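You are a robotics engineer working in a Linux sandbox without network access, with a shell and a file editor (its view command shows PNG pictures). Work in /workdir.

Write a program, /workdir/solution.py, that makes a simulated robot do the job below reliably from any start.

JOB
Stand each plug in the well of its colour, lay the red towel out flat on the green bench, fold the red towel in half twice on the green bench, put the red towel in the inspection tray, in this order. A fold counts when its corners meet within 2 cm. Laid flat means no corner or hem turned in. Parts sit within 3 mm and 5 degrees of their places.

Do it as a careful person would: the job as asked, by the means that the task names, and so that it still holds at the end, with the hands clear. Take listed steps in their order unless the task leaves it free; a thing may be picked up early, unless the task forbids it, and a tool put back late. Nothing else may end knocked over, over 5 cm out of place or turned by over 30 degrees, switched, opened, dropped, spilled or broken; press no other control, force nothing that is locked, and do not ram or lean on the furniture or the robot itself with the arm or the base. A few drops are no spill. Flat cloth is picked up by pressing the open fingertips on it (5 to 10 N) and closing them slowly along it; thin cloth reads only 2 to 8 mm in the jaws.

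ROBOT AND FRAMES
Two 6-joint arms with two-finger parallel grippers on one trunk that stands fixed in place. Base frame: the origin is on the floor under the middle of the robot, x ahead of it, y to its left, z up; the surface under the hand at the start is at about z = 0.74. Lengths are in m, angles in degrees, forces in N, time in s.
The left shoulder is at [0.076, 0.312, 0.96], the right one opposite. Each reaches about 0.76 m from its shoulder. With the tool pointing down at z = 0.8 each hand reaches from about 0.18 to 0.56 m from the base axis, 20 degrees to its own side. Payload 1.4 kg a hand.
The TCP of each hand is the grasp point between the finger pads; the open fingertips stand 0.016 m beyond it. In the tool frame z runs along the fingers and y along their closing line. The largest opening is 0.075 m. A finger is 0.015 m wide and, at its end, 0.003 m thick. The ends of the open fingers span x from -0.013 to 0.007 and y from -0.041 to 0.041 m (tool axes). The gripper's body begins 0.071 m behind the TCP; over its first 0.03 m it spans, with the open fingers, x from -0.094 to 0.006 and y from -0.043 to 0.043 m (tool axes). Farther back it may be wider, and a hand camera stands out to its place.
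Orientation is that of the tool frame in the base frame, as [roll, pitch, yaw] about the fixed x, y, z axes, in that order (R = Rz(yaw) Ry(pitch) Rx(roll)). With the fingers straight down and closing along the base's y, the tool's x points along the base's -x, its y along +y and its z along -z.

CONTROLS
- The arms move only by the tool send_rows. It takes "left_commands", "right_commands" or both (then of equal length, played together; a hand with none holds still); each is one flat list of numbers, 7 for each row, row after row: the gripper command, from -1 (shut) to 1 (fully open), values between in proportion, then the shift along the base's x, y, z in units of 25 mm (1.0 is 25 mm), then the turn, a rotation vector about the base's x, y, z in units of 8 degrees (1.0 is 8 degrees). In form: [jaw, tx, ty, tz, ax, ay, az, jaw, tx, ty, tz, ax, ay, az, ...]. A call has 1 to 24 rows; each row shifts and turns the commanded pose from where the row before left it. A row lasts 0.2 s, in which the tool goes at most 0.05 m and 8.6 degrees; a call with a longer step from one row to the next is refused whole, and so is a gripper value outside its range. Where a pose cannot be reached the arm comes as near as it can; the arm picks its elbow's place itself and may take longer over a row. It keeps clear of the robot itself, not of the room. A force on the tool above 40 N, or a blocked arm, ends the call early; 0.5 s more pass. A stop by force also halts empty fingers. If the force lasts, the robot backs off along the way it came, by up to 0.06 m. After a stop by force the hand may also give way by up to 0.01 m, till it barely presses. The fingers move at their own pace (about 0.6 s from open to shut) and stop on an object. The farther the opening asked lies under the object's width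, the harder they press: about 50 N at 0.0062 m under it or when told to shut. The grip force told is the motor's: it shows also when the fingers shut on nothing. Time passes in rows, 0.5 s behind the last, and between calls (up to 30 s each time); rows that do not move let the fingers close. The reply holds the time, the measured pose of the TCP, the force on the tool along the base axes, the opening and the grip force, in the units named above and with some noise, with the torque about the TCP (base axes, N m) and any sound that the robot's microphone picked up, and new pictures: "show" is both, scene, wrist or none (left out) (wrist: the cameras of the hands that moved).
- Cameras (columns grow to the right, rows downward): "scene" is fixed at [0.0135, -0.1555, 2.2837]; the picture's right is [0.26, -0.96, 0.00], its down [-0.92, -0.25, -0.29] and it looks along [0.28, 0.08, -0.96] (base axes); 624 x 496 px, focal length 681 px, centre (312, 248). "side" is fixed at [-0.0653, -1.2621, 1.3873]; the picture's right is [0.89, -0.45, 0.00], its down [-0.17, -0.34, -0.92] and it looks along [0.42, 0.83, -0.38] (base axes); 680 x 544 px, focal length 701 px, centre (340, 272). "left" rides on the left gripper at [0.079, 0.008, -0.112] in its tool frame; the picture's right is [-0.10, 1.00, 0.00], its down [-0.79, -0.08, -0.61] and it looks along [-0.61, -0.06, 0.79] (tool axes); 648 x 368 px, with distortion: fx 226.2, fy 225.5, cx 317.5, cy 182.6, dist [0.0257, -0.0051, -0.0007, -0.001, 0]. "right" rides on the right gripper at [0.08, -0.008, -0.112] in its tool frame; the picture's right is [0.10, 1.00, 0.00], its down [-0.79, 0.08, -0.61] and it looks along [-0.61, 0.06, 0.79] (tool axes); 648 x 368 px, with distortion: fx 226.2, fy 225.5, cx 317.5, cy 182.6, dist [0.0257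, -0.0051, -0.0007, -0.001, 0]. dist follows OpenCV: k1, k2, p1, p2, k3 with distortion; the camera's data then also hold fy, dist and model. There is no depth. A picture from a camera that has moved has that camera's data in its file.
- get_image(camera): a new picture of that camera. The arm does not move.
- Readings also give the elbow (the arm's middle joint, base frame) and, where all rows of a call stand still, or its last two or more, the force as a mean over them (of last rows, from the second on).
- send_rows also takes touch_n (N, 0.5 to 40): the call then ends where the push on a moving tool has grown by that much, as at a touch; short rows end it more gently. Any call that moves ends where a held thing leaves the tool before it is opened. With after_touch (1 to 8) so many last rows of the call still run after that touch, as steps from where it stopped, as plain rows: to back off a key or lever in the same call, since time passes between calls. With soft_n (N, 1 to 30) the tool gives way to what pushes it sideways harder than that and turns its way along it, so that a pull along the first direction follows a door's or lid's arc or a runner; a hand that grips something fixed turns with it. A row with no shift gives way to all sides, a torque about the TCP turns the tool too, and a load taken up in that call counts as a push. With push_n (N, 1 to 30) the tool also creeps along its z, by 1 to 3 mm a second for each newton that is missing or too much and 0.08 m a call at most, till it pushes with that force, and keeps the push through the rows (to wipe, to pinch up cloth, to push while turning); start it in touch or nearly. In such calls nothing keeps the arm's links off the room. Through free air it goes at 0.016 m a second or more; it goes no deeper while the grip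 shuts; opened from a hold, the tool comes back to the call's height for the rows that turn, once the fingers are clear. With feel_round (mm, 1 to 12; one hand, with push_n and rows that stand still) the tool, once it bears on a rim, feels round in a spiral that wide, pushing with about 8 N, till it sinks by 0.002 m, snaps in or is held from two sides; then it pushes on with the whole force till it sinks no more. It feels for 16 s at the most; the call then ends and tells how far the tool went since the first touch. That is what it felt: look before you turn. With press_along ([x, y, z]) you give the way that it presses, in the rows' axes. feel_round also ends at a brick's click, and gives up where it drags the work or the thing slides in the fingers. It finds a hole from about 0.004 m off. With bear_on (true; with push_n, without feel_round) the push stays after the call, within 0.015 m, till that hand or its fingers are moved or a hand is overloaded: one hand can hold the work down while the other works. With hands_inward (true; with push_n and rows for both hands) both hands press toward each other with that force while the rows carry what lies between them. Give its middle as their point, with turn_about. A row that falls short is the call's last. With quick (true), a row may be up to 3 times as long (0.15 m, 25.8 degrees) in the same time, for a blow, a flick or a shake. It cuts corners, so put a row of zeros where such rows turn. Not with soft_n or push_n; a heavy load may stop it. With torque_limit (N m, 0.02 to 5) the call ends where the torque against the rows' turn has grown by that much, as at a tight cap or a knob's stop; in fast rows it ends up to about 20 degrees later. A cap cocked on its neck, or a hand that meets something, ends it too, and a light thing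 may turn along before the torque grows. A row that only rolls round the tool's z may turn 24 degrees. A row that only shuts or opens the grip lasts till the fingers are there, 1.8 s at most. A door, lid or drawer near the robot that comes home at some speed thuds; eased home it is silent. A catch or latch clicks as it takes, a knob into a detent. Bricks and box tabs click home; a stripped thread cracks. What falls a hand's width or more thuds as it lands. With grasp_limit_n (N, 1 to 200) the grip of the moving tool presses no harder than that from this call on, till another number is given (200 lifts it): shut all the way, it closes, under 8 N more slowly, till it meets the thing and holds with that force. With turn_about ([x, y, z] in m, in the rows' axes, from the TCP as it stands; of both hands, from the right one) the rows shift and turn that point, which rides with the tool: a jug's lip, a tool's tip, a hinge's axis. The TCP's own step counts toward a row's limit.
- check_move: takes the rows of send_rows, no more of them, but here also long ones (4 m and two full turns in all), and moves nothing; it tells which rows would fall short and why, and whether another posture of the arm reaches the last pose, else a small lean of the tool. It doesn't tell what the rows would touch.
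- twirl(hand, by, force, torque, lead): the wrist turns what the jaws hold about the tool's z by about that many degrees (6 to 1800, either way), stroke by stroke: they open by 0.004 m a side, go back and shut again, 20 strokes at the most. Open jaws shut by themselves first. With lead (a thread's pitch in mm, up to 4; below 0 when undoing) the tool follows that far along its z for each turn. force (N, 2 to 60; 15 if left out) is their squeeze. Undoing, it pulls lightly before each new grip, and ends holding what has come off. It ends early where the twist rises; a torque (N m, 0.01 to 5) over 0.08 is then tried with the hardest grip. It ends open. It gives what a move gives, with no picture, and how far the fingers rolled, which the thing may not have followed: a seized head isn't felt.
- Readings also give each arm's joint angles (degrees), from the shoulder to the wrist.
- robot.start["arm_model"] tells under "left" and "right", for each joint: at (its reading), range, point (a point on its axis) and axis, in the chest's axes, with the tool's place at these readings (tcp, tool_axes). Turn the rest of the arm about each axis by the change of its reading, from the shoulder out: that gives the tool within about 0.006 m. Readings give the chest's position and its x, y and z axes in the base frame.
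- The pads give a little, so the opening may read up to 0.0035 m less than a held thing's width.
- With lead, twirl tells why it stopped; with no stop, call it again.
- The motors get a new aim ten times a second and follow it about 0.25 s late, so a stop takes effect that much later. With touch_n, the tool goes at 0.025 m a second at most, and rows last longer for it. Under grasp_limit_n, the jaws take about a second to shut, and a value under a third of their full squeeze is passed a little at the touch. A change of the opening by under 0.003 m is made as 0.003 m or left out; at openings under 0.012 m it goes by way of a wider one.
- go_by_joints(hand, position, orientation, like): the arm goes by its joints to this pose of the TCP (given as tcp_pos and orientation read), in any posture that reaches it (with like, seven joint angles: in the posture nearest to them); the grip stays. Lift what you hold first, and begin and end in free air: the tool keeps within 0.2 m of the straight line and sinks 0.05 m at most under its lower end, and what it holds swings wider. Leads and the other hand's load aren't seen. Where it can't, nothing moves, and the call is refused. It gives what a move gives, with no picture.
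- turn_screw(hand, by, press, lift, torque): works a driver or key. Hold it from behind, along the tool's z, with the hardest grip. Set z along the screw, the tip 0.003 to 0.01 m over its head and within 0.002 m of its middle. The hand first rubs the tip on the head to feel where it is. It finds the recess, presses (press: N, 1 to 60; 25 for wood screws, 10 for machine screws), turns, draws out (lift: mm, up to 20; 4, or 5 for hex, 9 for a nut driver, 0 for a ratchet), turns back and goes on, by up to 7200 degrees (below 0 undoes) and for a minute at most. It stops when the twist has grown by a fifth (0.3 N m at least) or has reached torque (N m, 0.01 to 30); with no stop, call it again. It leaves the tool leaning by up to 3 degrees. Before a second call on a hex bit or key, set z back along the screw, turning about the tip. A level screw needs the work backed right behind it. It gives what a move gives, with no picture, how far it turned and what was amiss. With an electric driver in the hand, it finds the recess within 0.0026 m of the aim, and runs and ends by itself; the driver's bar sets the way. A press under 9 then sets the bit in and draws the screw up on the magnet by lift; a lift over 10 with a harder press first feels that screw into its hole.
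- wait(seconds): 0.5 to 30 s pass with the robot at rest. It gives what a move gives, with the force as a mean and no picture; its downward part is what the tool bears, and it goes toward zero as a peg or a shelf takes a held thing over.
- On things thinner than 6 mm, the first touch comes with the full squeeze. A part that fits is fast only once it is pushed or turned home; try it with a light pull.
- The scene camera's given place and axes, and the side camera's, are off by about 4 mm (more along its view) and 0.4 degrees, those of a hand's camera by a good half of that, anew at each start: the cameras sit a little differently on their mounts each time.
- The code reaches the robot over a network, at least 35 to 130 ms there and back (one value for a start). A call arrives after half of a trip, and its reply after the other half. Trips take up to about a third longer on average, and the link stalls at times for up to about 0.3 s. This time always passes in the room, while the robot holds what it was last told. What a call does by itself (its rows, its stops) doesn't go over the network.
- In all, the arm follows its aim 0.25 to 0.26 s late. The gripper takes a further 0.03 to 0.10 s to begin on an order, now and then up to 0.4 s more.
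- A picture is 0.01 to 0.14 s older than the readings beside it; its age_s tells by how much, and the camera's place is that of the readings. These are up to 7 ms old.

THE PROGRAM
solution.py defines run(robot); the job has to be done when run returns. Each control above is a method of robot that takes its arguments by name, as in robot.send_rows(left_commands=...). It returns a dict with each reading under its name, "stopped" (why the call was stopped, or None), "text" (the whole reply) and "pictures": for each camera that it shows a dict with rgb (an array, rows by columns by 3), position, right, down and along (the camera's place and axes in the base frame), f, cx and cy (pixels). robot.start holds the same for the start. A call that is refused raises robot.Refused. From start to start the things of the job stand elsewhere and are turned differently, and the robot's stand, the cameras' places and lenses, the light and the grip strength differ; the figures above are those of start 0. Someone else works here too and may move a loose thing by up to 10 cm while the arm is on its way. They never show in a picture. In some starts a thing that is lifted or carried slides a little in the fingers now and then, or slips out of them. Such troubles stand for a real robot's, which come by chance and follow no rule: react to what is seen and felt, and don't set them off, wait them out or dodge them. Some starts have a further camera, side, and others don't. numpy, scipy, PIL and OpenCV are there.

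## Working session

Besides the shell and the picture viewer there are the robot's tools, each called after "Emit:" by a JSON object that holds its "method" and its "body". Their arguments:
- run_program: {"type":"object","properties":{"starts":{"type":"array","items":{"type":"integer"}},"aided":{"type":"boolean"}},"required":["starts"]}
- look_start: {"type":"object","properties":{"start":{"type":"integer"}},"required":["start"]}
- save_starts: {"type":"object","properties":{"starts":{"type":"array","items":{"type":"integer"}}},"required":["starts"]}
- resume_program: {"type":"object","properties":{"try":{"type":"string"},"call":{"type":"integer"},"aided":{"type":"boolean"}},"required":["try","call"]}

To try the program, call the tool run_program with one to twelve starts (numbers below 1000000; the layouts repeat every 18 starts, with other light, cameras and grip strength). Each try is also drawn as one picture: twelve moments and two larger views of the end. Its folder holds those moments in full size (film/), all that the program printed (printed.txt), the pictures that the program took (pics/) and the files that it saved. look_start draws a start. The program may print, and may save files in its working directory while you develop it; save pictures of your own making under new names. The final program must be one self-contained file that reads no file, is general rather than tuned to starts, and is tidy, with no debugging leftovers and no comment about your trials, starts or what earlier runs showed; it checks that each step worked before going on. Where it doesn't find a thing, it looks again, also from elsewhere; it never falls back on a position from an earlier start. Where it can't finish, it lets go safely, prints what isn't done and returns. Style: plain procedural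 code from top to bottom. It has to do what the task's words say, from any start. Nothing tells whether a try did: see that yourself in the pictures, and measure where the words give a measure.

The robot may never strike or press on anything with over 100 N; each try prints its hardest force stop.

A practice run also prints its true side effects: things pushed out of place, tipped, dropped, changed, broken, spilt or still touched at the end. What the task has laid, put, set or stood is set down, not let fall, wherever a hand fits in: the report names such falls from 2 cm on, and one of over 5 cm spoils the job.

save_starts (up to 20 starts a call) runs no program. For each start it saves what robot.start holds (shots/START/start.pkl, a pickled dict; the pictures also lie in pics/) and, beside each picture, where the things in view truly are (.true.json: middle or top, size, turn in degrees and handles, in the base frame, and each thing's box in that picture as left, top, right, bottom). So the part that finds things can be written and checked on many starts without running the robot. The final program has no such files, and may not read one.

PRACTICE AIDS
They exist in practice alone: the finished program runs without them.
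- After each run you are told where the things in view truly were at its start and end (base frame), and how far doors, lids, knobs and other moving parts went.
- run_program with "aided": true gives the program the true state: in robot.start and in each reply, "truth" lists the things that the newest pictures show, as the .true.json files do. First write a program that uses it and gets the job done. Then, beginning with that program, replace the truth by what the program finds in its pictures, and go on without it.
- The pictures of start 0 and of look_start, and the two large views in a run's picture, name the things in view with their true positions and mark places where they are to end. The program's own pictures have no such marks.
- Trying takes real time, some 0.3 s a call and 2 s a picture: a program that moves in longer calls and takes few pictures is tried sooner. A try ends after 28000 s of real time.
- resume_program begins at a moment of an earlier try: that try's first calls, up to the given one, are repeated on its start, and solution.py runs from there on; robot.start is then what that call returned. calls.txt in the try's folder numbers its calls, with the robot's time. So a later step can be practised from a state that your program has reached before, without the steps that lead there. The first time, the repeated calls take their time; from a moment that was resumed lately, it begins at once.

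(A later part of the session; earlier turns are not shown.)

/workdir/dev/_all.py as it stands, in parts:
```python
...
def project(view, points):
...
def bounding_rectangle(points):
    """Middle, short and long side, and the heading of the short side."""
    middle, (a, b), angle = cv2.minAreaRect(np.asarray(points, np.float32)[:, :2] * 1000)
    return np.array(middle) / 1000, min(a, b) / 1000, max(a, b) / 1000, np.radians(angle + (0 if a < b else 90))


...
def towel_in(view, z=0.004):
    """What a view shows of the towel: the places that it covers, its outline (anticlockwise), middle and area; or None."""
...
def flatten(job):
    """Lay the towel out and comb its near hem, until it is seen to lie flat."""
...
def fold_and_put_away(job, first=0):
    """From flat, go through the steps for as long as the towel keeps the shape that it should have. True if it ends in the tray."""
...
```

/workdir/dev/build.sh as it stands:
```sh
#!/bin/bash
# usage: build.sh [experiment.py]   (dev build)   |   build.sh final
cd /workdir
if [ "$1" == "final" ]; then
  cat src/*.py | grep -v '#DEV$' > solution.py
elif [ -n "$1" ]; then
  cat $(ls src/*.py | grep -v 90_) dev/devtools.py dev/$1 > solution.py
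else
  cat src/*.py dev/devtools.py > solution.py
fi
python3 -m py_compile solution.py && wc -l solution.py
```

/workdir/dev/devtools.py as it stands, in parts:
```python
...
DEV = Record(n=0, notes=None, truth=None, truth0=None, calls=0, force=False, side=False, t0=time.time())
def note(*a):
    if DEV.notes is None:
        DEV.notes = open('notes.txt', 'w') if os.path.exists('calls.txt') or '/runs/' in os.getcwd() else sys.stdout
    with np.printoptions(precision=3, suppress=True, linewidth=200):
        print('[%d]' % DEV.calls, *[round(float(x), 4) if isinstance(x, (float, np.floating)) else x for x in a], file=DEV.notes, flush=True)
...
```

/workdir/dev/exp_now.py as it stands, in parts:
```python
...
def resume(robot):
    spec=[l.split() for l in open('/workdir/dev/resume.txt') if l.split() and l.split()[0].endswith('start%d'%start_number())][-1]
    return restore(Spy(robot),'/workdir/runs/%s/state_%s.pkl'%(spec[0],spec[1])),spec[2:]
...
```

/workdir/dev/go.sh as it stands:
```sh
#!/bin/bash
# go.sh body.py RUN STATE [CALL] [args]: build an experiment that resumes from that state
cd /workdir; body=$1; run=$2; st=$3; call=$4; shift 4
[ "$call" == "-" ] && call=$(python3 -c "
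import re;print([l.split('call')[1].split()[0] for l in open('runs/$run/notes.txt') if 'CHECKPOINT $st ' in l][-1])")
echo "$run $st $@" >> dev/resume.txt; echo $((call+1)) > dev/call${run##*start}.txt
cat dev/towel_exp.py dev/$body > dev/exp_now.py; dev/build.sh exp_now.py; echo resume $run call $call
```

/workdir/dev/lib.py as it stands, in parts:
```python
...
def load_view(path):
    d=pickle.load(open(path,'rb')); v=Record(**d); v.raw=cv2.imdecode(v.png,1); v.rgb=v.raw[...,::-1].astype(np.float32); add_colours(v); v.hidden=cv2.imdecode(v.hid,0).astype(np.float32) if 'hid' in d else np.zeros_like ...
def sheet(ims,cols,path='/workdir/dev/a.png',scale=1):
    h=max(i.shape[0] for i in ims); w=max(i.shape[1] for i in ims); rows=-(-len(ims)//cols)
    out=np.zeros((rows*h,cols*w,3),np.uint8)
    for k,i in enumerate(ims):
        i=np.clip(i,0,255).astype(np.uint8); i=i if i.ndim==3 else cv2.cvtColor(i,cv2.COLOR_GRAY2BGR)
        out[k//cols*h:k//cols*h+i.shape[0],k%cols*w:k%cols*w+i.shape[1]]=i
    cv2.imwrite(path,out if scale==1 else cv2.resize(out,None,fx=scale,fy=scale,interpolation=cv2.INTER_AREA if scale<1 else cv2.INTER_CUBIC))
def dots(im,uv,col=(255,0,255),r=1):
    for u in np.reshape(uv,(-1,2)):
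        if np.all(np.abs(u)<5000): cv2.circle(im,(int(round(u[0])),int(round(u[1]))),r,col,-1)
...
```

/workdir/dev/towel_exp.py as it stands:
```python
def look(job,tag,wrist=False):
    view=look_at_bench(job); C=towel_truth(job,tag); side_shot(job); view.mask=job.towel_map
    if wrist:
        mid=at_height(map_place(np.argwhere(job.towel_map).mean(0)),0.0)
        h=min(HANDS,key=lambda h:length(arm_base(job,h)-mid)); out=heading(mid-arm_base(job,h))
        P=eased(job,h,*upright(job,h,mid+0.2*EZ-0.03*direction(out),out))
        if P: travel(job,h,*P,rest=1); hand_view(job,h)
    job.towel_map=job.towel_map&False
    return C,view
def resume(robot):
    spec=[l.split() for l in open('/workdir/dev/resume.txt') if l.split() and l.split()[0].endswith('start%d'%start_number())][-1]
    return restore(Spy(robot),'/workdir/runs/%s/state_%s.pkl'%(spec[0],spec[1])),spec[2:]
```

```bash
cd /workdir; cat src/50_calibrate.py src/60_plugs.py
```

```text
# ---------------------------------------------------------------- the hand cameras, which also calibrate the arms

def gripper_mask(view, place, axes, opening):
    mask = np.zeros(view.light.shape, np.uint8)
    body = np.array([[x, y, z] for x, z in ((0.008, -0.060), (-0.094, -0.060), (0.008, -0.13)) for y in (-0.048, 0.048)])
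    for corners in (finger_corners(opening, -1), finger_corners(opening, 1), body):
        pixels = np.clip(project(view, place + corners @ axes.T), -2000, 2000)
        cv2.fillConvexPoly(mask, cv2.convexHull(pixels.astype(np.int32)), 1)
    return mask > 0


def camera_slopes(job, hand, q):
    """How the camera's place and turn depend on the arm's errors."""
    errors = job.arms[hand].errors
    place, axes = camera_pose(job, hand, q, errors)
    moved = [camera_pose(job, hand, q, errors + 1e-4 * step) for step in np.eye(len(errors))]
    return np.stack([np.r_[p - place, rotation_vector(a @ axes.T)] for p, a in moved], 1) / 1e-4


def rough_turn(view, edge_sets, pivot):
    """The turn of the camera about the fingertips that best lays the model edges on those in the picture."""
    smooth = {edges.colour: cv2.GaussianBlur(getattr(view, edges.colour), (0, 0), 2) for edges in edge_sets}
    best = (-np.inf, None)
    for turn in itertools.product(np.arange(-9, 9.1, 1.5), np.arange(-9, 9.1, 1.5), (-3, -1, 1, 3)):
        turn = np.radians(turn)
        change = np.r_[np.cross(turn, view.place - pivot), turn]
        score = -200 * turn @ turn
        for edges in edge_sets:
            _, pixels, across = edge_pixels(nudged(view, change), edges)
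            if len(pixels):
                rise = np.diff(sample(smooth[edges.colour], np.stack([pixels - 5 * across, pixels + 5 * across], 1)))
                score += np.sum(np.maximum(rise[:, 0], 0) * (sample(view.hidden, pixels) < 0.5))
        best = max(best, (score, change), key=lambda entry: entry[0])
    return best[1]


def with_picture(job, camera):
    """The latest readings with a new picture."""
    return {**job.reply, "pictures": job.robot.get_image(camera=camera)["pictures"]}


def hand_view(job, hand, reply=None):
    """A picture from a hand's camera. The edges of the bench and the rack in it fix where that camera truly is,
    and improve the estimate of the arm's errors. view.tool is the true pose of the tool."""
    job.reply = reply or with_picture(job, hand)
    picture = job.reply["pictures"][hand]
    arm, q = job.arms[hand], read_joints(job, hand)
    view = add_colours(raw_view(picture))
    view.place, view.axes = camera_pose(job, hand, q, arm.errors)
    place, axes = true_pose(job, hand, q)
    view.gripper = gripper_mask(view, place, axes, job.reply[hand + "_grip_width"])
    view.hidden = (grown(view.gripper, 4) | arm_mask(job, view, other_hand(hand)) | stand_mask(job, view)).astype(np.float32)
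    edge_sets = [bench_edges()]
    if job.rack is not None:
        edge_sets += [rack_edges(job.rack)] + [well_edges(job.rack, [c]) for c in COLOURS if c not in job.seated]
    slopes = camera_slopes(job, hand, q)
    doubt = slopes @ arm.doubt @ slopes.T + np.diag([0.0012] * 3 + [0.004] * 3) ** 2
    unsure = np.trace(doubt[3:, 3:]) > 0.025 ** 2
    start = rough_turn(view, edge_sets[:2], place) if unsure else None
    change, left, view.agreeing = fit_edges(lambda change: nudged(view, change), lambda _: edge_sets, doubt,
                                            (12, 7, 4, 2.5) if unsure else (7, 4, 2.5), start)
    surprise = change @ np.linalg.solve(doubt, change)
    note("view", hand, "agree", view.agreeing, "surprise", round(surprise, 1), change[:3] * 1000, np.degrees(change[3:]))  #DEV
    if view.agreeing >= 15 and surprise < 40:
        gain = arm.doubt @ slopes.T @ np.linalg.inv(doubt)
        arm.errors = arm.errors + gain @ change
        arm.doubt = arm.doubt - gain @ (doubt - left) @ gain.T
        view = nudged(view, change)
    else:
        view.agreeing = 0
    axes = view.axes @ (rotation(arm.errors[15:18]) @ arm.mount_axes).T
    view.tool = view.place - axes @ (arm.mount_place + arm.errors[12:15]), axes
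    dev_view(job, hand, view, picture)  #DEV
    return view


def finger_tip(view, pixel):
    """The end of the dark finger near this pixel, or None if the background hides it."""
    offsets = np.stack(np.meshgrid(np.arange(-10, 10.1, 0.25), np.arange(-10, 16.1, 0.25)), -1)
    patch = sample(view.light, pixel + offsets)
    dark, bright = np.percentile(patch[-24:], 15), np.median(patch[:12])
    if bright < 1.6 * dark or patch[:12].min() < (dark + bright) / 2:
        return None
    finger = blobs(patch < (dark + bright) / 2)[0]
    top = np.argmax(finger.sum(1) >= 8)
    if not 8 < top < 72 or finger[top + 12].sum() > 36:
        return None
    return pixel + offsets[top:top + 6][finger[top:top + 6]].mean(0)


def fit_mount(job, hand, view):
    """Improve the estimate of the camera's mount by where it sees the fingertips. Returns how many it saw."""
    arm, seen = job.arms[hand], 0
    for side in (-1, 1):
        tip = np.array([0.0052, side * (job.reply[hand + "_grip_width"] / 2 + 0.002), TIP])

        def expected(errors):
            mounted = {"place": arm.mount_place + errors[12:15], "axes": rotation(errors[15:18]) @ arm.mount_axes}
            return project(Record(**{**vars(view), **mounted}), tip)

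        pixel = expected(arm.errors)
        found = finger_tip(view, pixel)
        if found is not None:
            slopes = np.stack([expected(arm.errors + 1e-4 * step) - pixel for step in np.eye(len(arm.errors))], 1) / 1e-4
            doubt = slopes @ arm.doubt @ slopes.T + 0.5 ** 2 * np.eye(2)
            note("  tip", hand, side, found - pixel)  #DEV
            if (found - pixel) @ np.linalg.solve(doubt, found - pixel) < 20:
                gain = arm.doubt @ slopes.T @ np.linalg.inv(doubt)
                arm.errors, arm.doubt = arm.errors + gain @ (found - pixel), arm.doubt - gain @ slopes @ arm.doubt
                seen += 1
    return seen


def fit_arm(job, hand, replies):
    """Fit an arm's errors to some pictures. The first fit can go astray, so each picture in turn is tried as the first.
    Returns how many pictures agree."""
    arm, fits = job.arms[hand], []
    usual = arm.errors, arm.doubt
    for first in range(len(replies)):
        (arm.errors, arm.doubt), agreeing = usual, []
        for reply in replies[first:] + replies[:first]:
            view = hand_view(job, hand, reply)
            fit_mount(job, hand, view)
            agreeing.append(view.agreeing)
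        fits.append(Record(total=sum(agreeing), good=np.sum(np.array(agreeing) > 35), errors=arm.errors, doubt=arm.doubt))
        note("calibrated", hand, agreeing, np.degrees(arm.errors[:9]), arm.errors[9:15] * 1000)  #DEV
        if fits[-1].good >= max(3, 0.7 * len(replies)):
            break
    best = max(fits, key=lambda fit: fit.total)
    arm.errors, arm.doubt, job.reply = best.errors, best.doubt, replies[-1]
    return best.good


def calibrate(job, hand):
    """Look at the bench from poses all over the arm's range, to learn its errors and its camera's mount."""
    base, replies = arm_base(job, hand), []
    for x, y, turn in ((-0.22, 0.15, 0), (-0.25, 0.36, 40), (-0.10, 0.36, -30), (-0.12, 0.0, 35), (-0.25, -0.10, -40),
                       (-0.22, -0.32, 10), (-0.10, -0.32, -35), (-0.30, 0.10, 70)):
        out, distance = heading([x, y] - base[:2]), length([x, y] - base[:2])
        place = at_height(base + direction(out) * np.clip(distance, 0.27, 0.52), 0.17)
        axes = tool_axes(out / 2 + np.radians(turn), np.radians(np.interp(distance, [0.3, 0.52], [5, 35])), out)
        q = motor_joints(job, hand, place, axes)
        if distance < 0.75 and slack(q) > 3 and room(job, hand, q) > 0.025:
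            swing(job, hand, q, rest=1)
            replies.append(with_picture(job, hand))
    if not replies or fit_arm(job, hand, replies) < 2:
        raise Trouble("the %s hand's camera could not be matched to the bench" % hand)


def find_leaflet(view):
    """The leaning leaflet at the back of the bench: the middle of its foot, its axes and half its width; or None."""
    points = map_points()
    taken = (top_view(view, view.bench) < 0.5) & (top_view(view, view.red) < 0.5) & (top_view(view, view.light) > 0)
    pale = top_view(view, view.light) > 1.15 * np.median(view.light[view.bench > 0.6])
    paper = taken & pale & np.all(np.abs(points[..., :2]) < BENCH_HALF - 0.01, -1) & (points[..., 0] > -0.08)
    parts = [part for part in blobs(grown(shrunk(grown(paper, 2), 5), 3)) if part.sum() * CELL ** 2 > 0.02]
    if not parts:
        return None
    columns = np.flatnonzero(parts[0].any(0))
    front = map_place(np.stack([parts[0].argmax(0)[columns], columns], 1))
    best = max(((np.abs(front @ direction(yaw)[:2] - offset) < 0.004).sum(), yaw, offset)
               for yaw in np.radians(np.arange(-30, 30.1, 1)) for offset in np.sort(front @ direction(yaw)[:2])[:40:8])
    _, yaw, offset = best
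    across = front[np.abs(front @ direction(yaw)[:2] - offset) < 0.006] @ direction(yaw + np.pi / 2)[:2]
    foot = offset * direction(yaw) + (across.min() + across.max()) / 2 * direction(yaw + np.pi / 2)
    return Record(foot=foot, axes=rotation(EZ * yaw) @ rotation(EY * np.radians(27)),
                  half=max(0.215, np.ptp(across) / 2))


def survey(job):
    """Find the bench, the tray and the leaflet, and calibrate both arms against them."""
    for attempt in range(4):
        if find_bench(job):
            break
        for hand in HANDS:
            park(job, hand, away=True)
    else:
        raise Trouble("the bench was not found")
    everywhere = map_points()[::25, ::25].reshape(-1, 3)
    everywhere = everywhere[np.all(np.abs(everywhere[:, :2]) < BENCH_HALF, 1)]
    for attempt in range(4):
        for hand in HANDS:
            park(job, hand, everywhere if attempt % 2 == 0 else None, away=attempt % 2 == 1)
        view = scene_view(job)
        job.rack, job.leaflet = find_rack(view), find_leaflet(view)
        if job.rack is not None:
            break
    else:
        raise Trouble("the tray was not found")
    note("rack", job.rack, "leaflet", job.leaflet and (job.leaflet.foot, job.leaflet.half))  #DEV
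    return view


def new_job(robot):
    return Record(robot=robot, reply=robot.start, origin=BENCH_Z * EZ, frame=np.eye(3), scene=None, rack=None,
                  leaflet=None, plugs={}, seated=set(), confirmed=set(), tries=dict.fromkeys(COLOURS, 0), towel_map=None,
                  arms={hand: new_arm(robot.start, hand) for hand in HANDS})


# ---------------------------------------------------------------- choosing how to hold a plug

def gripper_points(opening):
    """Points all over the fingers, the gripper's body and the camera, in the tool frame."""
    points = []
    for z in np.linspace(TIP, -0.064, 15):
        back, thick = np.interp(z, [-0.064, TIP], [-0.094, -0.010]), np.interp(z, [-0.064, TIP], [0.027, 0.003])
        points += [[x, side * (opening / 2 + y), z] for x in np.linspace(back, 0.006, 2 + int(-back / 0.006))
                   for y in (0, thick) for side in (-1, 1)]
    points += [[x, y, z] for x in np.linspace(-0.094, 0.006, 9) for y in np.linspace(-0.048, 0.048, 9) for z in (-0.066, -0.10)]
    points += [[x, y, z] for x, z in ((0.066, -0.122), (0.080, -0.111), (0.094, -0.100), (0.102, -0.110), (0.110, -0.121))
               for y in (-0.024, -0.008, 0.008, 0.024)]
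    return np.array(points)


def height_chart(job, margin, without=None):
    """Heights of the hard things on the map, each made wider by a margin."""
    points = map_points()
    chart = tray_height(job, points, margin)
    for colour, plug in job.plugs.items():
        if colour != without:
            for along, radius in ((0.005, FOOT_RADIUS[colour]), (FOOT_TOP, FOOT_RADIUS[colour]), (0.04, 0.008), (PLUG_TOP, 0.008)):
                middle = plug.foot + along * plug.up
                covered = length(points[..., :2] - middle[:2]) < radius + margin
                chart = np.maximum(chart, covered * (middle[2] + radius * length(plug.up[:2])))
    return chart.astype(np.float32)


def surroundings(job, without=None):
    """Height charts of what the gripper must not touch, and of what it had better not: without one plug, or else
    without the towel."""
    towel = np.minimum(2.5 * CELL * ndimage.distance_transform_edt(job.towel_map) + 0.015, 0.07) * job.towel_map * bool(without)
    return Record(hard=height_chart(job, 0.003, without), points=gripper_points(PLUG_OPENING),
                  soft=np.maximum(height_chart(job, 0.012, without), towel).astype(np.float32))


def pose_cost(job, around, hand, place, axes):
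    """How awkward it is to come straight down to this pose; infinite if it cannot be done."""
    low, high = (motor_joints(job, hand, place + rise * EZ, axes) for rise in (0.0, CARRY_RISE))
    spare = min(slack(low), slack(high))
    if spare < 2:
        return np.inf
    gap = min(room(job, hand, low, PLUG_OPENING), room(job, hand, high, PLUG_OPENING))
    points = place + around.points @ axes.T
    if gap < 0.004 or np.min(points[:, 2] - map_value(around.hard, points)) < 0.001:
        return np.inf
    brushed = np.maximum(map_value(around.soft, points) - points[:, 2], 0)
    return (3 * ramp(spare, 15, 2) + 3 * ramp(gap, 0.03, 0.004) + 12 * np.sqrt(brushed.sum())
            + abs(low[4]) + 0.3 * abs(low[5]))


def grip_place(colour, foot, up, axes):
    """Where the TCP goes to hold a plug by its handle: a little way onto the pads, with the fingertips off the ground."""
    place = foot + GRIP_HEIGHT * up - 0.002 * unit(np.cross(axes[:, 1], up)) * np.sign(axes[:, 2] @ up - 1e-6)
    lowest = min(place[2] + axes[2] @ [x, 0, TIP] for x in (-0.010, 0.006))
    return place + max(foot[2] - FOOT_RADIUS[colour] * length(up[:2]) + 0.003 - lowest, 0) * EZ


def ways_to_hold(job, around, colour, foot, up, choices, yaws=range(0, 360, 15)):
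    """For each choice of hand and of lean from the plug's axis, the best way to hold a plug in this pose."""
    tilt, holds = rotation(unit(np.cross(EZ, up)) * np.arccos(min(up[2], 1))), {}
    for (hand, lean), yaw in itertools.product(choices, yaws):
        axes = tilt @ tool_axes(heading(up) + np.radians(yaw), np.radians(lean))
        if abs(axes[2, 1]) < 0.2 and axes[2, 2] < 0:
            cost = pose_cost(job, around, hand, grip_place(colour, foot, up, axes), axes) + (np.arccos(min(-axes[2, 2], 1)) / 0.5) ** 2
            if cost < (holds[hand, lean].cost if (hand, lean) in holds else np.inf):
                holds[hand, lean] = Record(cost=cost, hand=hand, axes=axes, foot=foot, up=up)
    return holds


def free_spots(job, around):
    """Places on the bench with room for a plug and the fingers, those near the wells first."""
    points = map_points()
    taken = (around.soft > 0) | np.any(np.abs(points[..., :2]) > BENCH_HALF - 0.02, -1) | (leaflet_distance(job, points) < 0.05)
    spots = points[::20, ::20][ndimage.distance_transform_edt(~taken)[::20, ::20] * CELL > 0.035]
    return spots[np.argsort(length(spots[:, :2] - job.rack[:2] - [0.10, 0.15]))]


def ways_to_seat(job, around, colour):
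    seats = ways_to_hold(job, around, colour, well_place(job.rack, colour) + WELL_FLOOR * EZ, EZ, HOLDS)
    for (_, lean), seat in seats.items():
        seat.cost += (max(lean, 0) / 17) ** 3
    return seats


def plan_plug(job, colour):
    """How to take this plug and where to put it: in its well if one hold will do for both, else on the bench
    where another hold can take it on. None if there is no way."""
    around, plug = surroundings(job, colour), job.plugs[colour]
    takes, seats = ways_to_hold(job, around, colour, plug.foot, plug.up, HOLDS), ways_to_seat(job, around, colour)
    cheapest = lambda holds: sorted(holds, key=lambda way: holds[way].cost)[:4]
    plans = [Record(cost=takes[way].cost + seats[way].cost + 5 * (plug.up[2] < 1), take=takes[way], put=seats[way], last=True)
             for way in takes if way in seats]
    if takes and seats and all(plan.cost > RELAY_COST + takes[cheapest(takes)[0]].cost + 1 for plan in plans):
        for spot in free_spots(job, around)[:80:2]:
            there = ways_to_hold(job, around, colour, spot, EZ, {*cheapest(takes), *cheapest(seats)}, range(0, 360, 30))
            onward = min([there[way].cost + seats[way].cost for way in cheapest(seats) if way in there] + [np.inf])
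            plans += [Record(cost=takes[way].cost + there[way].cost + onward + RELAY_COST, take=takes[way],
                             put=there[way], last=False) for way in cheapest(takes) if way in there and onward < np.inf]
    if seats and not plans and plug.up[2] < 0.7:
        plans = plans_to_turn(job, around, colour)
    return min(plans, key=lambda plan: plan.cost, default=None)


def plans_to_turn(job, around, colour):
    """Ways to lay a fallen plug down elsewhere, so that it can be stood up from there."""
    plug, plans = job.plugs[colour], []
    takes = ways_to_hold(job, around, colour, plug.foot, plug.up, itertools.product(HANDS, (90, 75, 60, 110, -90, -70, -50, -110)))
    for spot, turn in itertools.product(free_spots(job, around)[:80:4], np.arange(8) * np.pi / 4):
        up = direction(turn)
        foot = spot + FOOT_RADIUS[colour] * EZ - 0.025 * up
        there = ways_to_hold(job, around, colour, foot, up, [*takes, *itertools.product(HANDS, (54, 60))], (0, 180))
        onward = min([there[way].cost for way in there if way[1] in (54, 60)] + [np.inf])
        plans += [Record(cost=takes[way].cost + there[way].cost + onward, take=takes[way], put=there[way], last=False)
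                  for way in takes if way in there and onward < np.inf]
    return plans
```

```bash
cd /workdir; cat src/62_plug_moves.py; cat dev/last.sh dev/tl.sh; cat runs/022_start12/notes.txt | cut -c1-200 | tail -40
```

```text
# ---------------------------------------------------------------- finding the plugs

def loose_colours(job):
    return [colour for colour in COLOURS if colour not in job.seated]


def lost_colours(job):
    return [colour for colour in COLOURS if colour not in job.plugs]


def look_at_bench(job):
    """A picture from above with both arms out of the way; it renews what is known of the rack and the towel."""
    points = map_points()[::20, ::20].reshape(-1, 3)
    for hand in HANDS:
        park(job, hand, points[np.all(np.abs(points[:, :2]) < BENCH_HALF, 1)])
    view = scene_view(job)
    rack = find_rack(view)
    if rack is not None and max(length(well_place(rack, c) - well_place(job.rack, c)) for c in COLOURS) > 0.003:
        job.rack = rack
        for colour in job.seated:
            job.plugs[colour].foot = well_place(rack, colour) + WELL_FLOOR * EZ
    red = blobs(grown(shrunk(top_view(view, view.red, 0.015) > 0.5, 2), 2))
    job.towel_map = red[0] if red else np.zeros(map_points().shape[:2], bool)
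    return view


def viewpoints(job, target):
    """Poses from which a hand's camera sees a place from above, each from another side than those before."""
    options, sights = [], []
    for hand, turn, lean, back in itertools.product(HANDS, range(-135, 136, 45), (10, 30, 50), (0.14, 0.22)):
        out = heading(target - arm_base(job, hand))
        for toward in (out, out + np.radians(turn)):
            axes = tool_axes(out + np.radians(turn), np.radians(lean), toward)
            place = at_height(target, 0.04) - back * axes[:, 2]
            q = motor_joints(job, hand, place, axes)
            if slack(q) > 4 and room(job, hand, q) > 0.02:
                sight = unit(target - place - axes @ job.arms[hand].mount_place)
                options.append(Record(hand=hand, place=place, axes=axes, q=q, sight=sight, cost=3 * back + 1.5 * sight[2]))
    while options:
        apart = lambda option: min([length(option.sight - sight) for sight in sights] + [0.7])
        best = min(options, key=lambda option: option.cost - 3 * apart(option)
                   + 0.1 * np.abs(option.q - read_joints(job, option.hand)).max())
        sights.append(best.sight)
        options = [option for option in options if apart(option) > 0.25]
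        yield best


def note_plug(job, colour, fit):
    """Keep where a plug was found, and whether that is in its well."""
    if fit.up[2] > np.cos(np.radians(14)):
        fit.foot, fit.up = handle_middle(fit) - GRIP_HEIGHT * EZ, EZ
        ground = float(tray_height(job, fit.foot))
        fit.foot[2] = min([ground] + [WELL_FLOOR] * (ground == RACK_TOP), key=lambda floor: abs(floor - fit.foot[2]))
        if length(fit.foot - well_place(job.rack, colour) - WELL_FLOOR * EZ) < 0.005:
            job.seated.add(colour)
    job.plugs[colour] = fit


def inspect(job, target, count=3):
    """Look at a place from several sides for the plugs that are lost."""
    views = []
    for point in itertools.islice(viewpoints(job, target), count):
        if not lost_colours(job):
            break
        travel(job, point.hand, point.place, point.axes, rest=1)
        views.append(hand_view(job, point.hand))
        for colour in lost_colours(job):
            fits = filter(None, (plug_in_two(job, (earlier, views[-1]), colour, target) for earlier in views[:-1]))
            fit = max(fits, key=lambda fit: fit.score, default=None)
            check_plug(job, colour, fit)  #DEV
            if fit and fit.score > 0.52 and all(length(handle_middle(fit) - handle_middle(other)) > 0.012
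                                                for other in job.plugs.values()):
                note_plug(job, colour, fit)


def search_plugs(job, everywhere):
    """Look for the lost plugs where the scene camera shows their colours and round the towel; then, if so told, all over."""
    view = look_at_bench(job)
    leads = [fit.foot for lying in (False, True) for fit in plugs_in(job, view, lost_colours(job), lying).values()]
    if job.towel_map.any():
        leads.append(at_height(map_place(np.argwhere(job.towel_map).mean(0)), 0.0))
    if everywhere:
        leads += [at_height(job.rack, 0.0)] + [np.array([x, y, 0.0]) for x in (-0.25, 0.0) for y in (0.32, 0.0, -0.32)]
    for i, lead in enumerate(leads):
        if all(length(lead - earlier) > 0.05 for earlier in leads[:i]):
            inspect(job, lead)


# ---------------------------------------------------------------- standing the plugs in their wells

def drift(job, hand, view):
    """How far the tool, as its camera finds it, is from where the arm's model has it."""
    return view.tool[0] - pose(job, hand)[0]


def settle(job, hand, place, axes):
    """Take out the last millimetres that friction leaves."""
    for _ in range(3):
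        if length(pose(job, hand)[0] - place) < 0.0008:
            break
        move(job, {hand: [(place, axes)]}, rest=1)


def refit_plug(view, colour, plug):
    """Where a view shows a plug that is about where it was, or None. A flat sight says little about the distance."""
    middle = handle_middle(plug)
    fit = fit_plug([view], colour, [*middle, np.arccos(plug.up[2]), heading(plug.up)], [0.016, 0.016, 0, 0, 0.3 * (plug.up[2] < 1)])
    sight = unit(middle - view.place)
    away = unit(at_height(sight, 0.0))
    fit.foot = fit.foot - away * ((handle_middle(fit) - middle) @ away) * ramp(-sight[2], 0.6, 0.1)
    return fit if fit.score > 0.4 and length(handle_middle(fit) - middle) < 0.012 else None


def take_plug(job, colour, hold):
    """Look at the plug closely, grip its handle and lift it. Returns its foot in the tool frame, or None."""
    hand, plug = hold.hand, job.plugs.pop(colour)
    job.arms[hand].opening = PLUG_OPENING
    travel(job, hand, grip_place(colour, plug.foot, plug.up, hold.axes) + 0.06 * EZ, hold.axes, rest=1)
    view = hand_view(job, hand)
    fit = refit_plug(view, colour, plug) or (plug if colour in job.confirmed else None)
    job.confirmed.discard(colour)
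    check_plug(job, colour, fit)  #DEV
    if fit is None:
        return None
    foot, axes = fit.foot - drift(job, hand, view), rotation(EZ * (heading(fit.up) - heading(plug.up)) * (plug.up[2] < 1)) @ hold.axes
    place = grip_place(colour, foot, fit.up, axes)
    move(job, {hand: [(place + 0.032 * EZ, axes)]}, speed=0.08, rest=1)
    settle(job, hand, place + 0.032 * EZ, axes)
    if move(job, {hand: [(place, axes)]}, speed=0.04, rest=1, touch_n=TOUCH):
        settle(job, hand, place, axes)
    if pose(job, hand)[0][2] - place[2] < 0.008:
        set_jaws(job, hand, 0.0, rows=2)
    place, held = pose(job, hand)
    state(job, hand, "gripped")  #DEV
    width = job.reply[hand + "_grip_width"]
    if not 0.009 < width < (0.016 if fit.up[2] < 1 else 0.019):
        set_jaws(job, hand, PLUG_OPENING)
        shift(job, hand, 0.07 * EZ)
        if fit.up[2] < 0.3 and abs(width + 0.001 - 2 * FOOT_RADIUS[colour]) < 0.002:
            # The jaws met the foot: the plug lies the other way round.
            job.plugs[colour] = Record(foot=at_height(fit.foot + PLUG_TOP * fit.up, fit.foot[2]), up=fit.up * [-1, -1, 1])
        return None
    job.arms[hand].least_width = 0.007
    shift(job, hand, CARRY_RISE * EZ, speed=0.10)
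    return held.T @ (foot - place) * [1, 0, 1]


def carry_plug(job, hold, grip, foot):
    """Bring the held plug over a place, at the height that clears the other things."""
    travel(job, hold.hand, at_height(foot, CARRY_RISE) - hold.axes @ grip, hold.axes, height=0.08, rest=1)


def release_plug(job, hand):
    set_jaws(job, hand, PLUG_OPENING, rows=2)
    shift(job, hand, 0.06 * EZ, speed=0.08, rest=1)


def set_plug_down(job, colour, hold, grip):
    carry_plug(job, hold, grip, hold.foot)
    place = hold.foot - hold.axes @ grip
    move(job, {hold.hand: [(place + 0.02 * EZ, hold.axes)]}, speed=0.08, rest=1)
    move(job, {hold.hand: [(place - 0.008 * EZ, hold.axes)]}, speed=0.025, rest=1, touch_n=TOUCH)
    state(job, hold.hand, "set down", pose(job, hold.hand)[0] - place)  #DEV
    release_plug(job, hold.hand)
    job.plugs[colour] = Record(foot=hold.foot, up=hold.up)


def well_in_view(job, view, colour):
    """The middle of a well's floor as this view shows it; None if the rack isn't where it was."""
    edges = lambda change: [rack_edges(job.rack + change), well_edges(job.rack + change, loose_colours(job))]
    change, _, agreeing = fit_edges(lambda _: view, edges, np.diag([0.002, 0.002, 0.012]) ** 2, (5, 3, 2))
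    note("  rack", agreeing, change * 1000)  #DEV
    return well_place(job.rack + change, colour) + WELL_FLOOR * EZ if agreeing >= 18 else None


def insert_plug(job, colour, hold, grip):
    """Lower the held plug into its well and let go; if it won't go in, keep it and return False."""
    hand, axes, well, depth = hold.hand, hold.axes, hold.foot, RACK_TOP - WELL_FLOOR
    carry_plug(job, hold, grip, well)
    if well_in_view(job, hand_view(job, hand), colour) is None:
        return False
    for attempt in range(4):
        above = well - axes @ grip + (depth + 0.011) * EZ
        move(job, {hand: [(above, axes)]}, speed=0.08, rest=1)
        settle(job, hand, above, axes)
        view = hand_view(job, hand)
        seen = well_in_view(job, view, colour)
        well = well if seen is None else seen
        tcp, held = view.tool
        fit = fit_foot(view, colour, tcp + held @ grip, EZ, np.array([0.0025, 0.001, 0.001 if attempt else 0.002]))
        check_held(job, hand, colour, view, grip, fit)  #DEV
        grip = held.T @ (fit.foot - tcp) if fit.score > 0.8 else grip
        place = well - held @ grip - drift(job, hand, view)
        settle(job, hand, at_height(place, above[2]), axes)
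        move(job, {hand: [(place - 0.002 * EZ, axes)]}, speed=0.025, rest=1, touch_n=TOUCH)
        left = pose(job, hand)[0][2] - place[2]
        state(job, hand, "down", (pose(job, hand)[0] - place) * 1000)  #DEV
        if left > depth / 2 and attempt > 0:
            send(job, {hand: [[jaw(job, hand), 0, 0, 0, 0, 0, 0]] * 3}, push_n=8, feel_round=5, press_along=[0, 0, -1])
            state(job, hand, "felt", (pose(job, hand)[0] - place) * 1000, job.reply["text"][-200:])  #DEV
        if pose(job, hand)[0][2] - place[2] < depth / 2:
            release_plug(job, hand)
            return True
        grip = grip - held.T @ EZ * np.clip(left - depth, -0.002, 0.008)
        shift(job, hand, 0.025 * EZ, speed=0.05)
    return False


def shows_seated(job, view, colour):
    well = well_place(job.rack, colour) + WELL_FLOOR * EZ
    fit = fit_plug([view], colour, [*well + GRIP_HEIGHT * EZ, 0, 0], [0.008, 0.008, 0, 0, 0])
    check_plug(job, colour, fit, well)  #DEV
    return fit.score > 0.33 and length(fit.foot - well) < 0.006


def move_plug(job, colour, plan):
    """Carry out a plan, and look for the plug again if it isn't where it should be."""
    where = plan.take.foot
    try:
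        grip = take_plug(job, colour, plan.take)
        job.tries[colour] += grip is None or plan.last
        if grip is not None and not plan.last:
            set_plug_down(job, colour, plan.put, grip)
        elif grip is not None and insert_plug(job, colour, plan.put, grip):
            where = plan.put.foot
            if shows_seated(job, hand_view(job, plan.put.hand), colour):
                note_plug(job, colour, Record(foot=where, up=EZ))
        elif grip is not None:
            set_plug_down(job, colour, plan.take, grip)
            look_at_bench(job)
    except Slipped:
        note("SLIPPED", colour)  #DEV
        where = at_height(pose(job, plan.take.hand)[0], 0.0)
        set_jaws(job, plan.take.hand, PLUG_OPENING)
    if colour not in job.plugs:
        inspect(job, where)
        if colour in job.plugs and length(job.plugs[colour].foot - plan.take.foot) < 0.008:
            job.confirmed.add(colour)


def next_plug(job):
    """The colour of the plug that is easiest to take and a plan for it, or None."""
    def effort(colour):
        plug = job.plugs[colour]
        takes = ways_to_hold(job, surroundings(job, colour), colour, plug.foot, plug.up, HOLDS, range(0, 360, 45))
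        return min([take.cost for take in takes.values()] + [30]) + 2 * job.tries[colour]

    for colour in sorted((colour for colour in loose_colours(job) if colour in job.plugs), key=effort):
        plan = plan_plug(job, colour)
        if plan is not None:
            note("PLAN", colour, plan.take.hand, plan.cost, plan.take.foot, plan.take.up, plan.put.foot, np.degrees(np.arcsin(-plan.take.axes[2, 0])))  #DEV
            return colour, plan
    return None


def seat_plugs(job):
    view = look_at_bench(job)
    for colour, fit in plugs_in(job, view, lost_colours(job)).items():
        if fit.score > 0.6:
            note_plug(job, colour, fit)
    if lost_colours(job):
        search_plugs(job, everywhere=False)
    stuck = 0
    for _ in range(40):
        choice = next_plug(job)
        if choice is not None:
            move_plug(job, *choice)
        elif not loose_colours(job) or stuck == 3:
            break
        else:
            stuck += 1
            uncovered = move_towel_aside(job) if stuck > 1 else None
            if uncovered is not None:
                inspect(job, uncovered)
            search_plugs(job, everywhere=True)
    if loose_colours(job):
        raise Trouble("not in their wells: the %s plugs" % ", ".join(loose_colours(job)))
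#!/bin/bash
# notes of the newest runs (n back), without view lines
cd /workdir; for r in $(ls runs | tail -${1:-1}); do echo == $r; grep -v "\] view\|  tip \|STOP.*changed by as much" runs/$r/notes.txt | cut -c1-${2:-200}; done
#!/bin/bash
# compact towel log of runs matching a prefix
cd /workdir; for r in $(ls runs | grep "^$1"); do echo -n "$r: "; python3 - runs/$r/notes.txt <<'P'
import sys,re
L=open(sys.argv[1]).read().split('\n'); k=[i for i,l in enumerate(L) if 'CHECKPOINT plugs' in l]; L=L[k[0] if k else 0:]
o=[]
for l in L:
    if 'CHECKPOINT' in l: o.append('<%s@%s>'%(l.split()[2],l.split()[4]))
    elif ' TOWEL ' in l and ('look' in l or ' end ' in l or 'laid' in l): o.append(l.split()[2][:4]+'='+re.search(r'open (\S+)',l).group(1))
    elif 'pinched' in l: o.append('p%s%.1f'%(l.split()[2][0],1000*float(re.search(r' w (\S+)',l).group(1))))
    elif 'taut' in l: o.append('taut%.3f'%float(l.split()[3]))
    elif 'DRAG' in l: o.append('DRAG')
    elif 'BY HEM' in l: o.append('HEM')
    elif 'SLIPPED' in l or 'STOP' in l and 'changed by as much' not in l or 'moved None' in l: o.append(l[l.index(']')+1:][:40])
print(' '.join(o))
P
done
[423] TOWEL look1 [-0.292  0.187  0.015 -0.087  0.199  0.001 -0.12  -0.035  0.002 -0.324 -0.008  0.036] open 0.47 top 0.043 sides [0.199 0.206 0.236 0.209]
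[424] CHECKPOINT s1 call 424 clock 746.1
[424] area 0.0574 hems [(4.8, 0.254, [((3, 0.048), 74), ((2, 0.041), 110)]), (7.0, 0.248, [((0, 0.026), 122), ((3, 0.048), 74)])]
[424] DRAG left [-0.084  0.206  0.   ]
[428] view left agree 22 surprise 0.1 [-0.023  0.001 -0.194] [0.081 0.038 0.001]
[428] corner moved [0.002 0.002 0.   ]
[436] pinched left [-0.087  0.194  0.018] F [2.7, -0.3, 10.1] w 0.0015 52.5  [-0.882 -0.266  2.495] [-1.177  0.138  0.998] [ -7.186 -11.674   1.16 ]
[442] TOWEL dragged [-0.169  0.189  0.001 -0.176  0.423  0.029 -0.145  0.171  0.004 -0.06   0.027  0.001] open 0.44 top 0.068 sides [0.195 0.236 0.255 0.167]
[442]   end [-0.071  0.016  0.   ] 0.4051 2.2286
[446] view right agree 50 surprise 0.8 [-0.315  0.364  0.746] [ 0.057 -0.006  0.141]
[446] corner moved [ 0.    -0.003  0.   ]
[454] pinched right [-0.061  0.039  0.016] F [-1.1, -1.3, 10.7] w 0.0023 50.9  [-0.381  0.164  2.88 ] [ 3.172  2.362 -0.568] [ 9.485 17.656 -1.033]
[471]   taut 13 0.4828 [5.898 4.886]
[472] TOWEL hanging [ 0.002  0.09   0.179  0.059  0.33   0.334  0.066  0.061  0.157  0.048 -0.158  0.363] open 0.29 top 0.38 sides [0.312 0.291 0.322 0.301]
[475] TOWEL laid [-0.224  0.139  0.001 -0.313  0.378  0.003 -0.167  0.149  0.001 -0.306 -0.112  0.   ] open 0.56 top 0.067 sides [0.264 0.255 0.272 0.296]
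[475]   tips [-0.311  0.365  0.007] [-0.31  -0.114  0.007]
[481] view left agree 0 surprise 0.0 [0. 0. 0.] [0. 0. 0.]
[481] corner moved [ 0.    -0.002  0.   ]
[489] pinched left [-0.165  0.116  0.016] F [2.6, -2.0, 9.4] w 0.0017 40.4  [-1.062  1.007  4.636] [-0.247  1.863  0.103] [-7.326  3.972  0.379]
[495]   taut 2 0.2887 [4.894 4.001]
[496] TOWEL hanging [ 0.007 -0.064  0.021  0.001  0.257  0.048  0.028  0.254  0.33   0.028 -0.06   0.333] open 0.11 top 0.346 sides [0.313 0.322 0.283 0.314]
[499] TOWEL laid [-0.027 -0.085  0.001 -0.051  0.259  0.001 -0.302  0.258  0.011 -0.306 -0.058  0.001] open 0.74 top 0.058 sides [0.28  0.345 0.251 0.316]
[499]   tips [-0.307  0.221  0.011] [-0.308 -0.065  0.008]
[505] TOWEL look2 [-0.045 -0.091  0.001 -0.051  0.258  0.001 -0.302  0.262  0.024 -0.31  -0.058  0.002] open 0.74 top 0.058 sides [0.267 0.349 0.252 0.321]
[506] CHECKPOINT s2 call 506 clock 896.4
[506] area 0.0916 hems [(0.4, 0.289, [((3, 0.033), 108), ((0, 0.007), 112)]), (0.5, 0.345, [((2, 0.004), 72), ((3, 0.033), 108)]), (0.7, 0.34, [((0, 0.007), 112), ((1, 0.006), 112)])]
[506] BY HEM 0.5343 0.9036 [(array([-0.3  ,  0.254,  0.   ]), -25, 0), (array([-0.331, -0.072,  0.   ]), -52, 0)]
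[509] view left agree 128 surprise 2.0 [ 1.765  0.286 -0.236] [0.008 0.04  0.167]
[509] corner moved [ 0.004 -0.009  0.   ]
[512] STOP stopped in row 3 (left hand): the force on the tool changed by as much as was asked; the commanded pose now li
[515] pinched left [-0.306  0.233  0.019] F [0.9, 1.9, 9.2] w 0.0017 54.0  [-0.213 -0.542  3.345] [-0.497 -0.346  2.447] [ -7.071 -12.084   2.713]
[519] view right agree 13 surprise 1.1 [ 0.351 -0.684  0.599] [-0.137 -0.12   0.037]
[519] corner moved [-0.001  0.     0.   ]
[527] pinched right [-0.326 -0.061  0.018] F [-2.1, -2.4, 9.7] w 0.0017 42.1  [0.327 0.251 3.433] [0.111 0.822 2.131] [7.019 9.422 1.98 ]
[538]   taut 7 0.3335 [4.002 5.074]
[539] TOWEL hanging [ 0.041 -0.133  0.071  0.02   0.203  0.021  0.029  0.232  0.354  0.039 -0.063  0.344] open 0.09 top 0.362 sides [0.282 0.34  0.334 0.295]
[542] TOWEL laid [-0.027 -0.118  0.001 -0.02   0.228  0.001 -0.313  0.231  0.006 -0.298 -0.063  0.002] open 0.78 top 0.058 sides [0.277 0.346 0.293 0.294]
[542]   tips [-0.308  0.242  0.007] [-0.305 -0.086  0.011]
[548] TOWEL end [-0.034 -0.117  0.001 -0.021  0.229  0.001 -0.322  0.243  0.014 -0.293 -0.039  0.002] open 0.77 top 0.059 sides [0.27  0.346 0.302 0.284]
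[549] CHECKPOINT end call 549 clock 970.9
```

```bash
cd /workdir; cat > dev/t11_body.py <<'E'
def run(robot):
    job,args=resume(robot)
    DEV.force='force' in args
    if args[0]=='flat':
        flatten(job); first=0
        if 'only' in args: return
    else: first=int(args[0])
    note('RESULT',fold_and_put_away(job,first))
E
dev/go.sh t11_body.py 036_start5 f1 382 1 force
```

```text
2400 solution.py
resume 036_start5 call 382
```

Emit:
{"method": "resume_program", "body": {"try": "036_start5", "call": 382, "aided": true}}

```text
start 5: the program crashed; ended at 676 s after 26 calls; force stops 0; side effects: none; picture: runs/038_start5/film.png
truly, at the start (base frame, m): white setting plug middle [0.359, 0.187, 0.768], turned -33.0 degrees; yellow setting plug middle [0.316, 0.2, 0.768], turned -112.0 degrees; orange setting plug middle [0.542, 0.149, 0.768], turned 27.0 degrees; green setting plug middle [0.463, 0.13, 0.768], turned -95.0 degrees; blue setting plug middle [0.477, 0.247, 0.768], turned -91.0 degrees; black setting plug middle [0.356, 0.131, 0.768], turned -125.0 degrees; red towel middle [0.462, -0.087, 0.76], its own corners [[0.484, -0.096, 0.741], [0.523, -0.2, 0.755], [0.392, -0.033, 0.741], [0.467, 0.024, 0.741]], 21% lying open; green bench top [0.598, -0.18, 0.74], turned -90.0 degrees; inspection tray top [0.497, -0.47, 0.744], turned -90.0 degrees; inspection tray middle [0.458, -0.47, 0.752], turned -90.0 degrees
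truly, at the end (base frame, m): white setting plug middle [0.344, -0.368, 0.776], turned -136.0 degrees; yellow setting plug middle [0.344, -0.408, 0.776], turned -105.0 degrees; orange setting plug middle [0.344, -0.448, 0.776], turned -92.0 degrees; green setting plug middle [0.344, -0.488, 0.776], turned 58.0 degrees; blue setting plug middle [0.344, -0.528, 0.776], turned 134.0 degrees; black setting plug middle [0.344, -0.568, 0.776], turned -46.0 degrees; red towel middle [0.428, 0.005, 0.742], its own corners [[0.602, -0.087, 0.746], [0.603, -0.079, 0.741], [0.248, -0.071, 0.741], [0.251, -0.078, 0.741]], 50% lying open; green bench top [0.598, -0.18, 0.74], turned -90.0 degrees; inspection tray top [0.497, -0.47, 0.744], turned -90.0 degrees; inspection tray middle [0.458, -0.47, 0.752], turned -90.0 degrees
Traceback (most recent call last):
  File "solution.py", line 2400, in run
    note('RESULT',fold_and_put_away(job,first))
                  ~~~~~~~~~~~~~~~~~^^^^^^^^^^^
  File "solution.py", line 2295, in fold_and_put_away
    done = step(towel)
  File "solution.py", line 2286, in <lambda>
    (1, lambda towel: fold(job, towel, 1)),
                      ~~~~^^^^^^^^^^^^^^^
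  File "solution.py", line 2265, in fold
    raise Trouble("the towel cannot be folded where it lies")
<run_path>.Trouble: the towel cannot be folded where it lies
```

```bash
cd /workdir; dev/last.sh 1 220
```

```text
== 038_start5
[384] TOWEL look [-0.264  0.008  0.007 -0.256  0.007  0.001 -0.256  0.362  0.001 -0.263  0.36   0.001] open 0.49 top 0.015 gaps [ 10. 354. 352. 355. 353.   7.]
[385] CHECKPOINT f1 call 385 clock 633.0
[385] SHAPE 1 0.496 [173.522 175.149 351.979 352.199] 7.5802
[388]   wrong 0.0
[391]   wrong 0.0
[394] slide 1.9158 {'left': np.float64(0.002787685818011823), 'right': np.float64(0.0015543056275768713)}
[397] slid left [-0.286  0.175  0.019] F [-0.7, 2.8, 3.8] w 0.0704 0.2 
[397] slid right [-0.059  0.169  0.027] F [-4.9, -4.2, 3.3] w 0.0702 0.1 
[407] TOWEL look [ 0.004  0.093  0.006  0.005  0.101  0.001 -0.35   0.109  0.001 -0.347  0.102  0.001] open 0.5 top 0.015 gaps [  9. 354. 351. 355. 352.   8.]
[408] CHECKPOINT f2 call 408 clock 675.7
[408] FOLD 1 None
```

```bash
cd /workdir; ls runs/038_start5/v runs/038_start5/pics; cat dev/tw.py | head -40; cat dev/lib.py
```

```text
runs/038_start5/pics:
432_side.json
432_side.png
434_scene.json
434_scene.png
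435_side.json
435_side.png
438_left.json
438_left.png
441_right.json
441_right.png
458_scene.json
458_scene.png
459_side.json
459_side.png

runs/038_start5/v:
001_scene.pkl
002_left.pkl
003_right.pkl
004_scene.pkl
# tw.py RUN [cams] [cols] [size] [first] [last]: crops round the red towel
import cv2,glob,sys,numpy as np,os
a=sys.argv[1:]+[None]*6
r=a[0] if '_' in a[0] else sorted(os.listdir('/workdir/runs'))[-int(a[0])]; pat=a[1] or 'side,scene,left,right'; cols=int(a[2] or 6); S=int(a[3] or 250)
fs=sorted((f for p in pat.split(',') for f in glob.glob(f'/workdir/runs/{r}/pics/*{p}.png') if '/000_' not in f),key=lambda f:int(os.path.basename(f).split('_')[0]))
fs=fs[int(a[4] or 0):int(a[5]) if a[5] else None]; ims=[]
for f in fs:
    i=cv2.imread(f); g=i.astype(np.float32); red=(g[...,2]-g[...,1]-np.abs(g[...,1]-g[...,0]))/(g.sum(2)+30)>0.13
    n,l,st,_=cv2.connectedComponentsWithStats(cv2.morphologyEx(red.astype(np.uint8),cv2.MORPH_CLOSE,np.ones((9,9))))
    if n>1:
        x,y,w,h,_=st[1+np.argmax(st[1:,4])]; s=max(w,h,150)*1.25; c=(x+w/2,y+h/2)
    else: s=max(i.shape[:2]); c=(i.shape[1]/2,i.shape[0]/2)
    k=S/s; o=cv2.warpAffine(cv2.GaussianBlur(i,(0,0),max(0.01,0.35/k if k<1 else 0.01)),np.array([[k,0,S/2-k*c[0]],[0,k,S/2-k*c[1]]]),(S,S),flags=cv2.INTER_CUBIC)
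    cv2.putText(o,os.path.basename(f)[:-4],(2,12),0,0.45,(255,0,255),1); ims.append(o)
cols=min(cols,len(ims)); out=np.zeros((-(-len(ims)//cols)*S,cols*S,3),np.uint8)
for k,i in enumerate(ims): out[k//cols*S:(k//cols+1)*S,k%cols*S:(k%cols+1)*S]=i
cv2.imwrite('/workdir/dev/a.png',out); print(len(ims))
import glob, os
_src=''.join(open(f).read() for f in sorted(glob.glob('/workdir/src/*.py')))+open('/workdir/dev/devtools.py').read()
open('/workdir/dev/_all.py','w').write(_src)
from _all import *
import _all, json
np.set_printoptions(suppress=True,linewidth=200,precision=3)
def load_view(path):
    d=pickle.load(open(path,'rb')); v=Record(**d); v.raw=cv2.imdecode(v.png,1); v.rgb=v.raw[...,::-1].astype(np.float32); add_colours(v); v.hidden=cv2.imdecode(v.hid,0).astype(np.float32) if 'hid' in d else np.zeros_like(v.light); v.job=Record(rack=d.get('rack'),leaflet=d.get('leaflet') and Record(**d['leaflet']),frame=v.frame,origin=v.origin); return v
def sheet(ims,cols,path='/workdir/dev/a.png',scale=1):
    h=max(i.shape[0] for i in ims); w=max(i.shape[1] for i in ims); rows=-(-len(ims)//cols)
    out=np.zeros((rows*h,cols*w,3),np.uint8)
    for k,i in enumerate(ims):
        i=np.clip(i,0,255).astype(np.uint8); i=i if i.ndim==3 else cv2.cvtColor(i,cv2.COLOR_GRAY2BGR)
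        out[k//cols*h:k//cols*h+i.shape[0],k%cols*w:k%cols*w+i.shape[1]]=i
    cv2.imwrite(path,out if scale==1 else cv2.resize(out,None,fx=scale,fy=scale,interpolation=cv2.INTER_AREA if scale<1 else cv2.INTER_CUBIC))
def dots(im,uv,col=(255,0,255),r=1):
    for u in np.reshape(uv,(-1,2)):
        if np.all(np.abs(u)<5000): cv2.circle(im,(int(round(u[0])),int(round(u[1]))),r,col,-1)
class FakeRobot:
    def __init__(s,pics): s.pics=pics
    def get_image(s,camera): return {'pictures':s.pics}
```

```bash
cd /workdir/dev; cat > t42.py <<'E'
from lib import *
v=load_view('../runs/038_start5/v/004_scene.pkl'); t=towel_in(v); print(t.area/0.352**2, bounding_rectangle(t.outline))
a=v.raw.copy(); a[v.hidden>0.5]=a[v.hidden>0.5]*0.6+np.array([100,0,0])*0.4
dots(a,project(v,t.outline[::4]),r=0)
sheet([a],1,scale=1.3)
E
python3 t42.py
```

```text
0.2113248966942149 (array([-0.124,  0.183]), 0.17272348022460937, 0.26824880981445315, np.float64(1.557098624044183))
```

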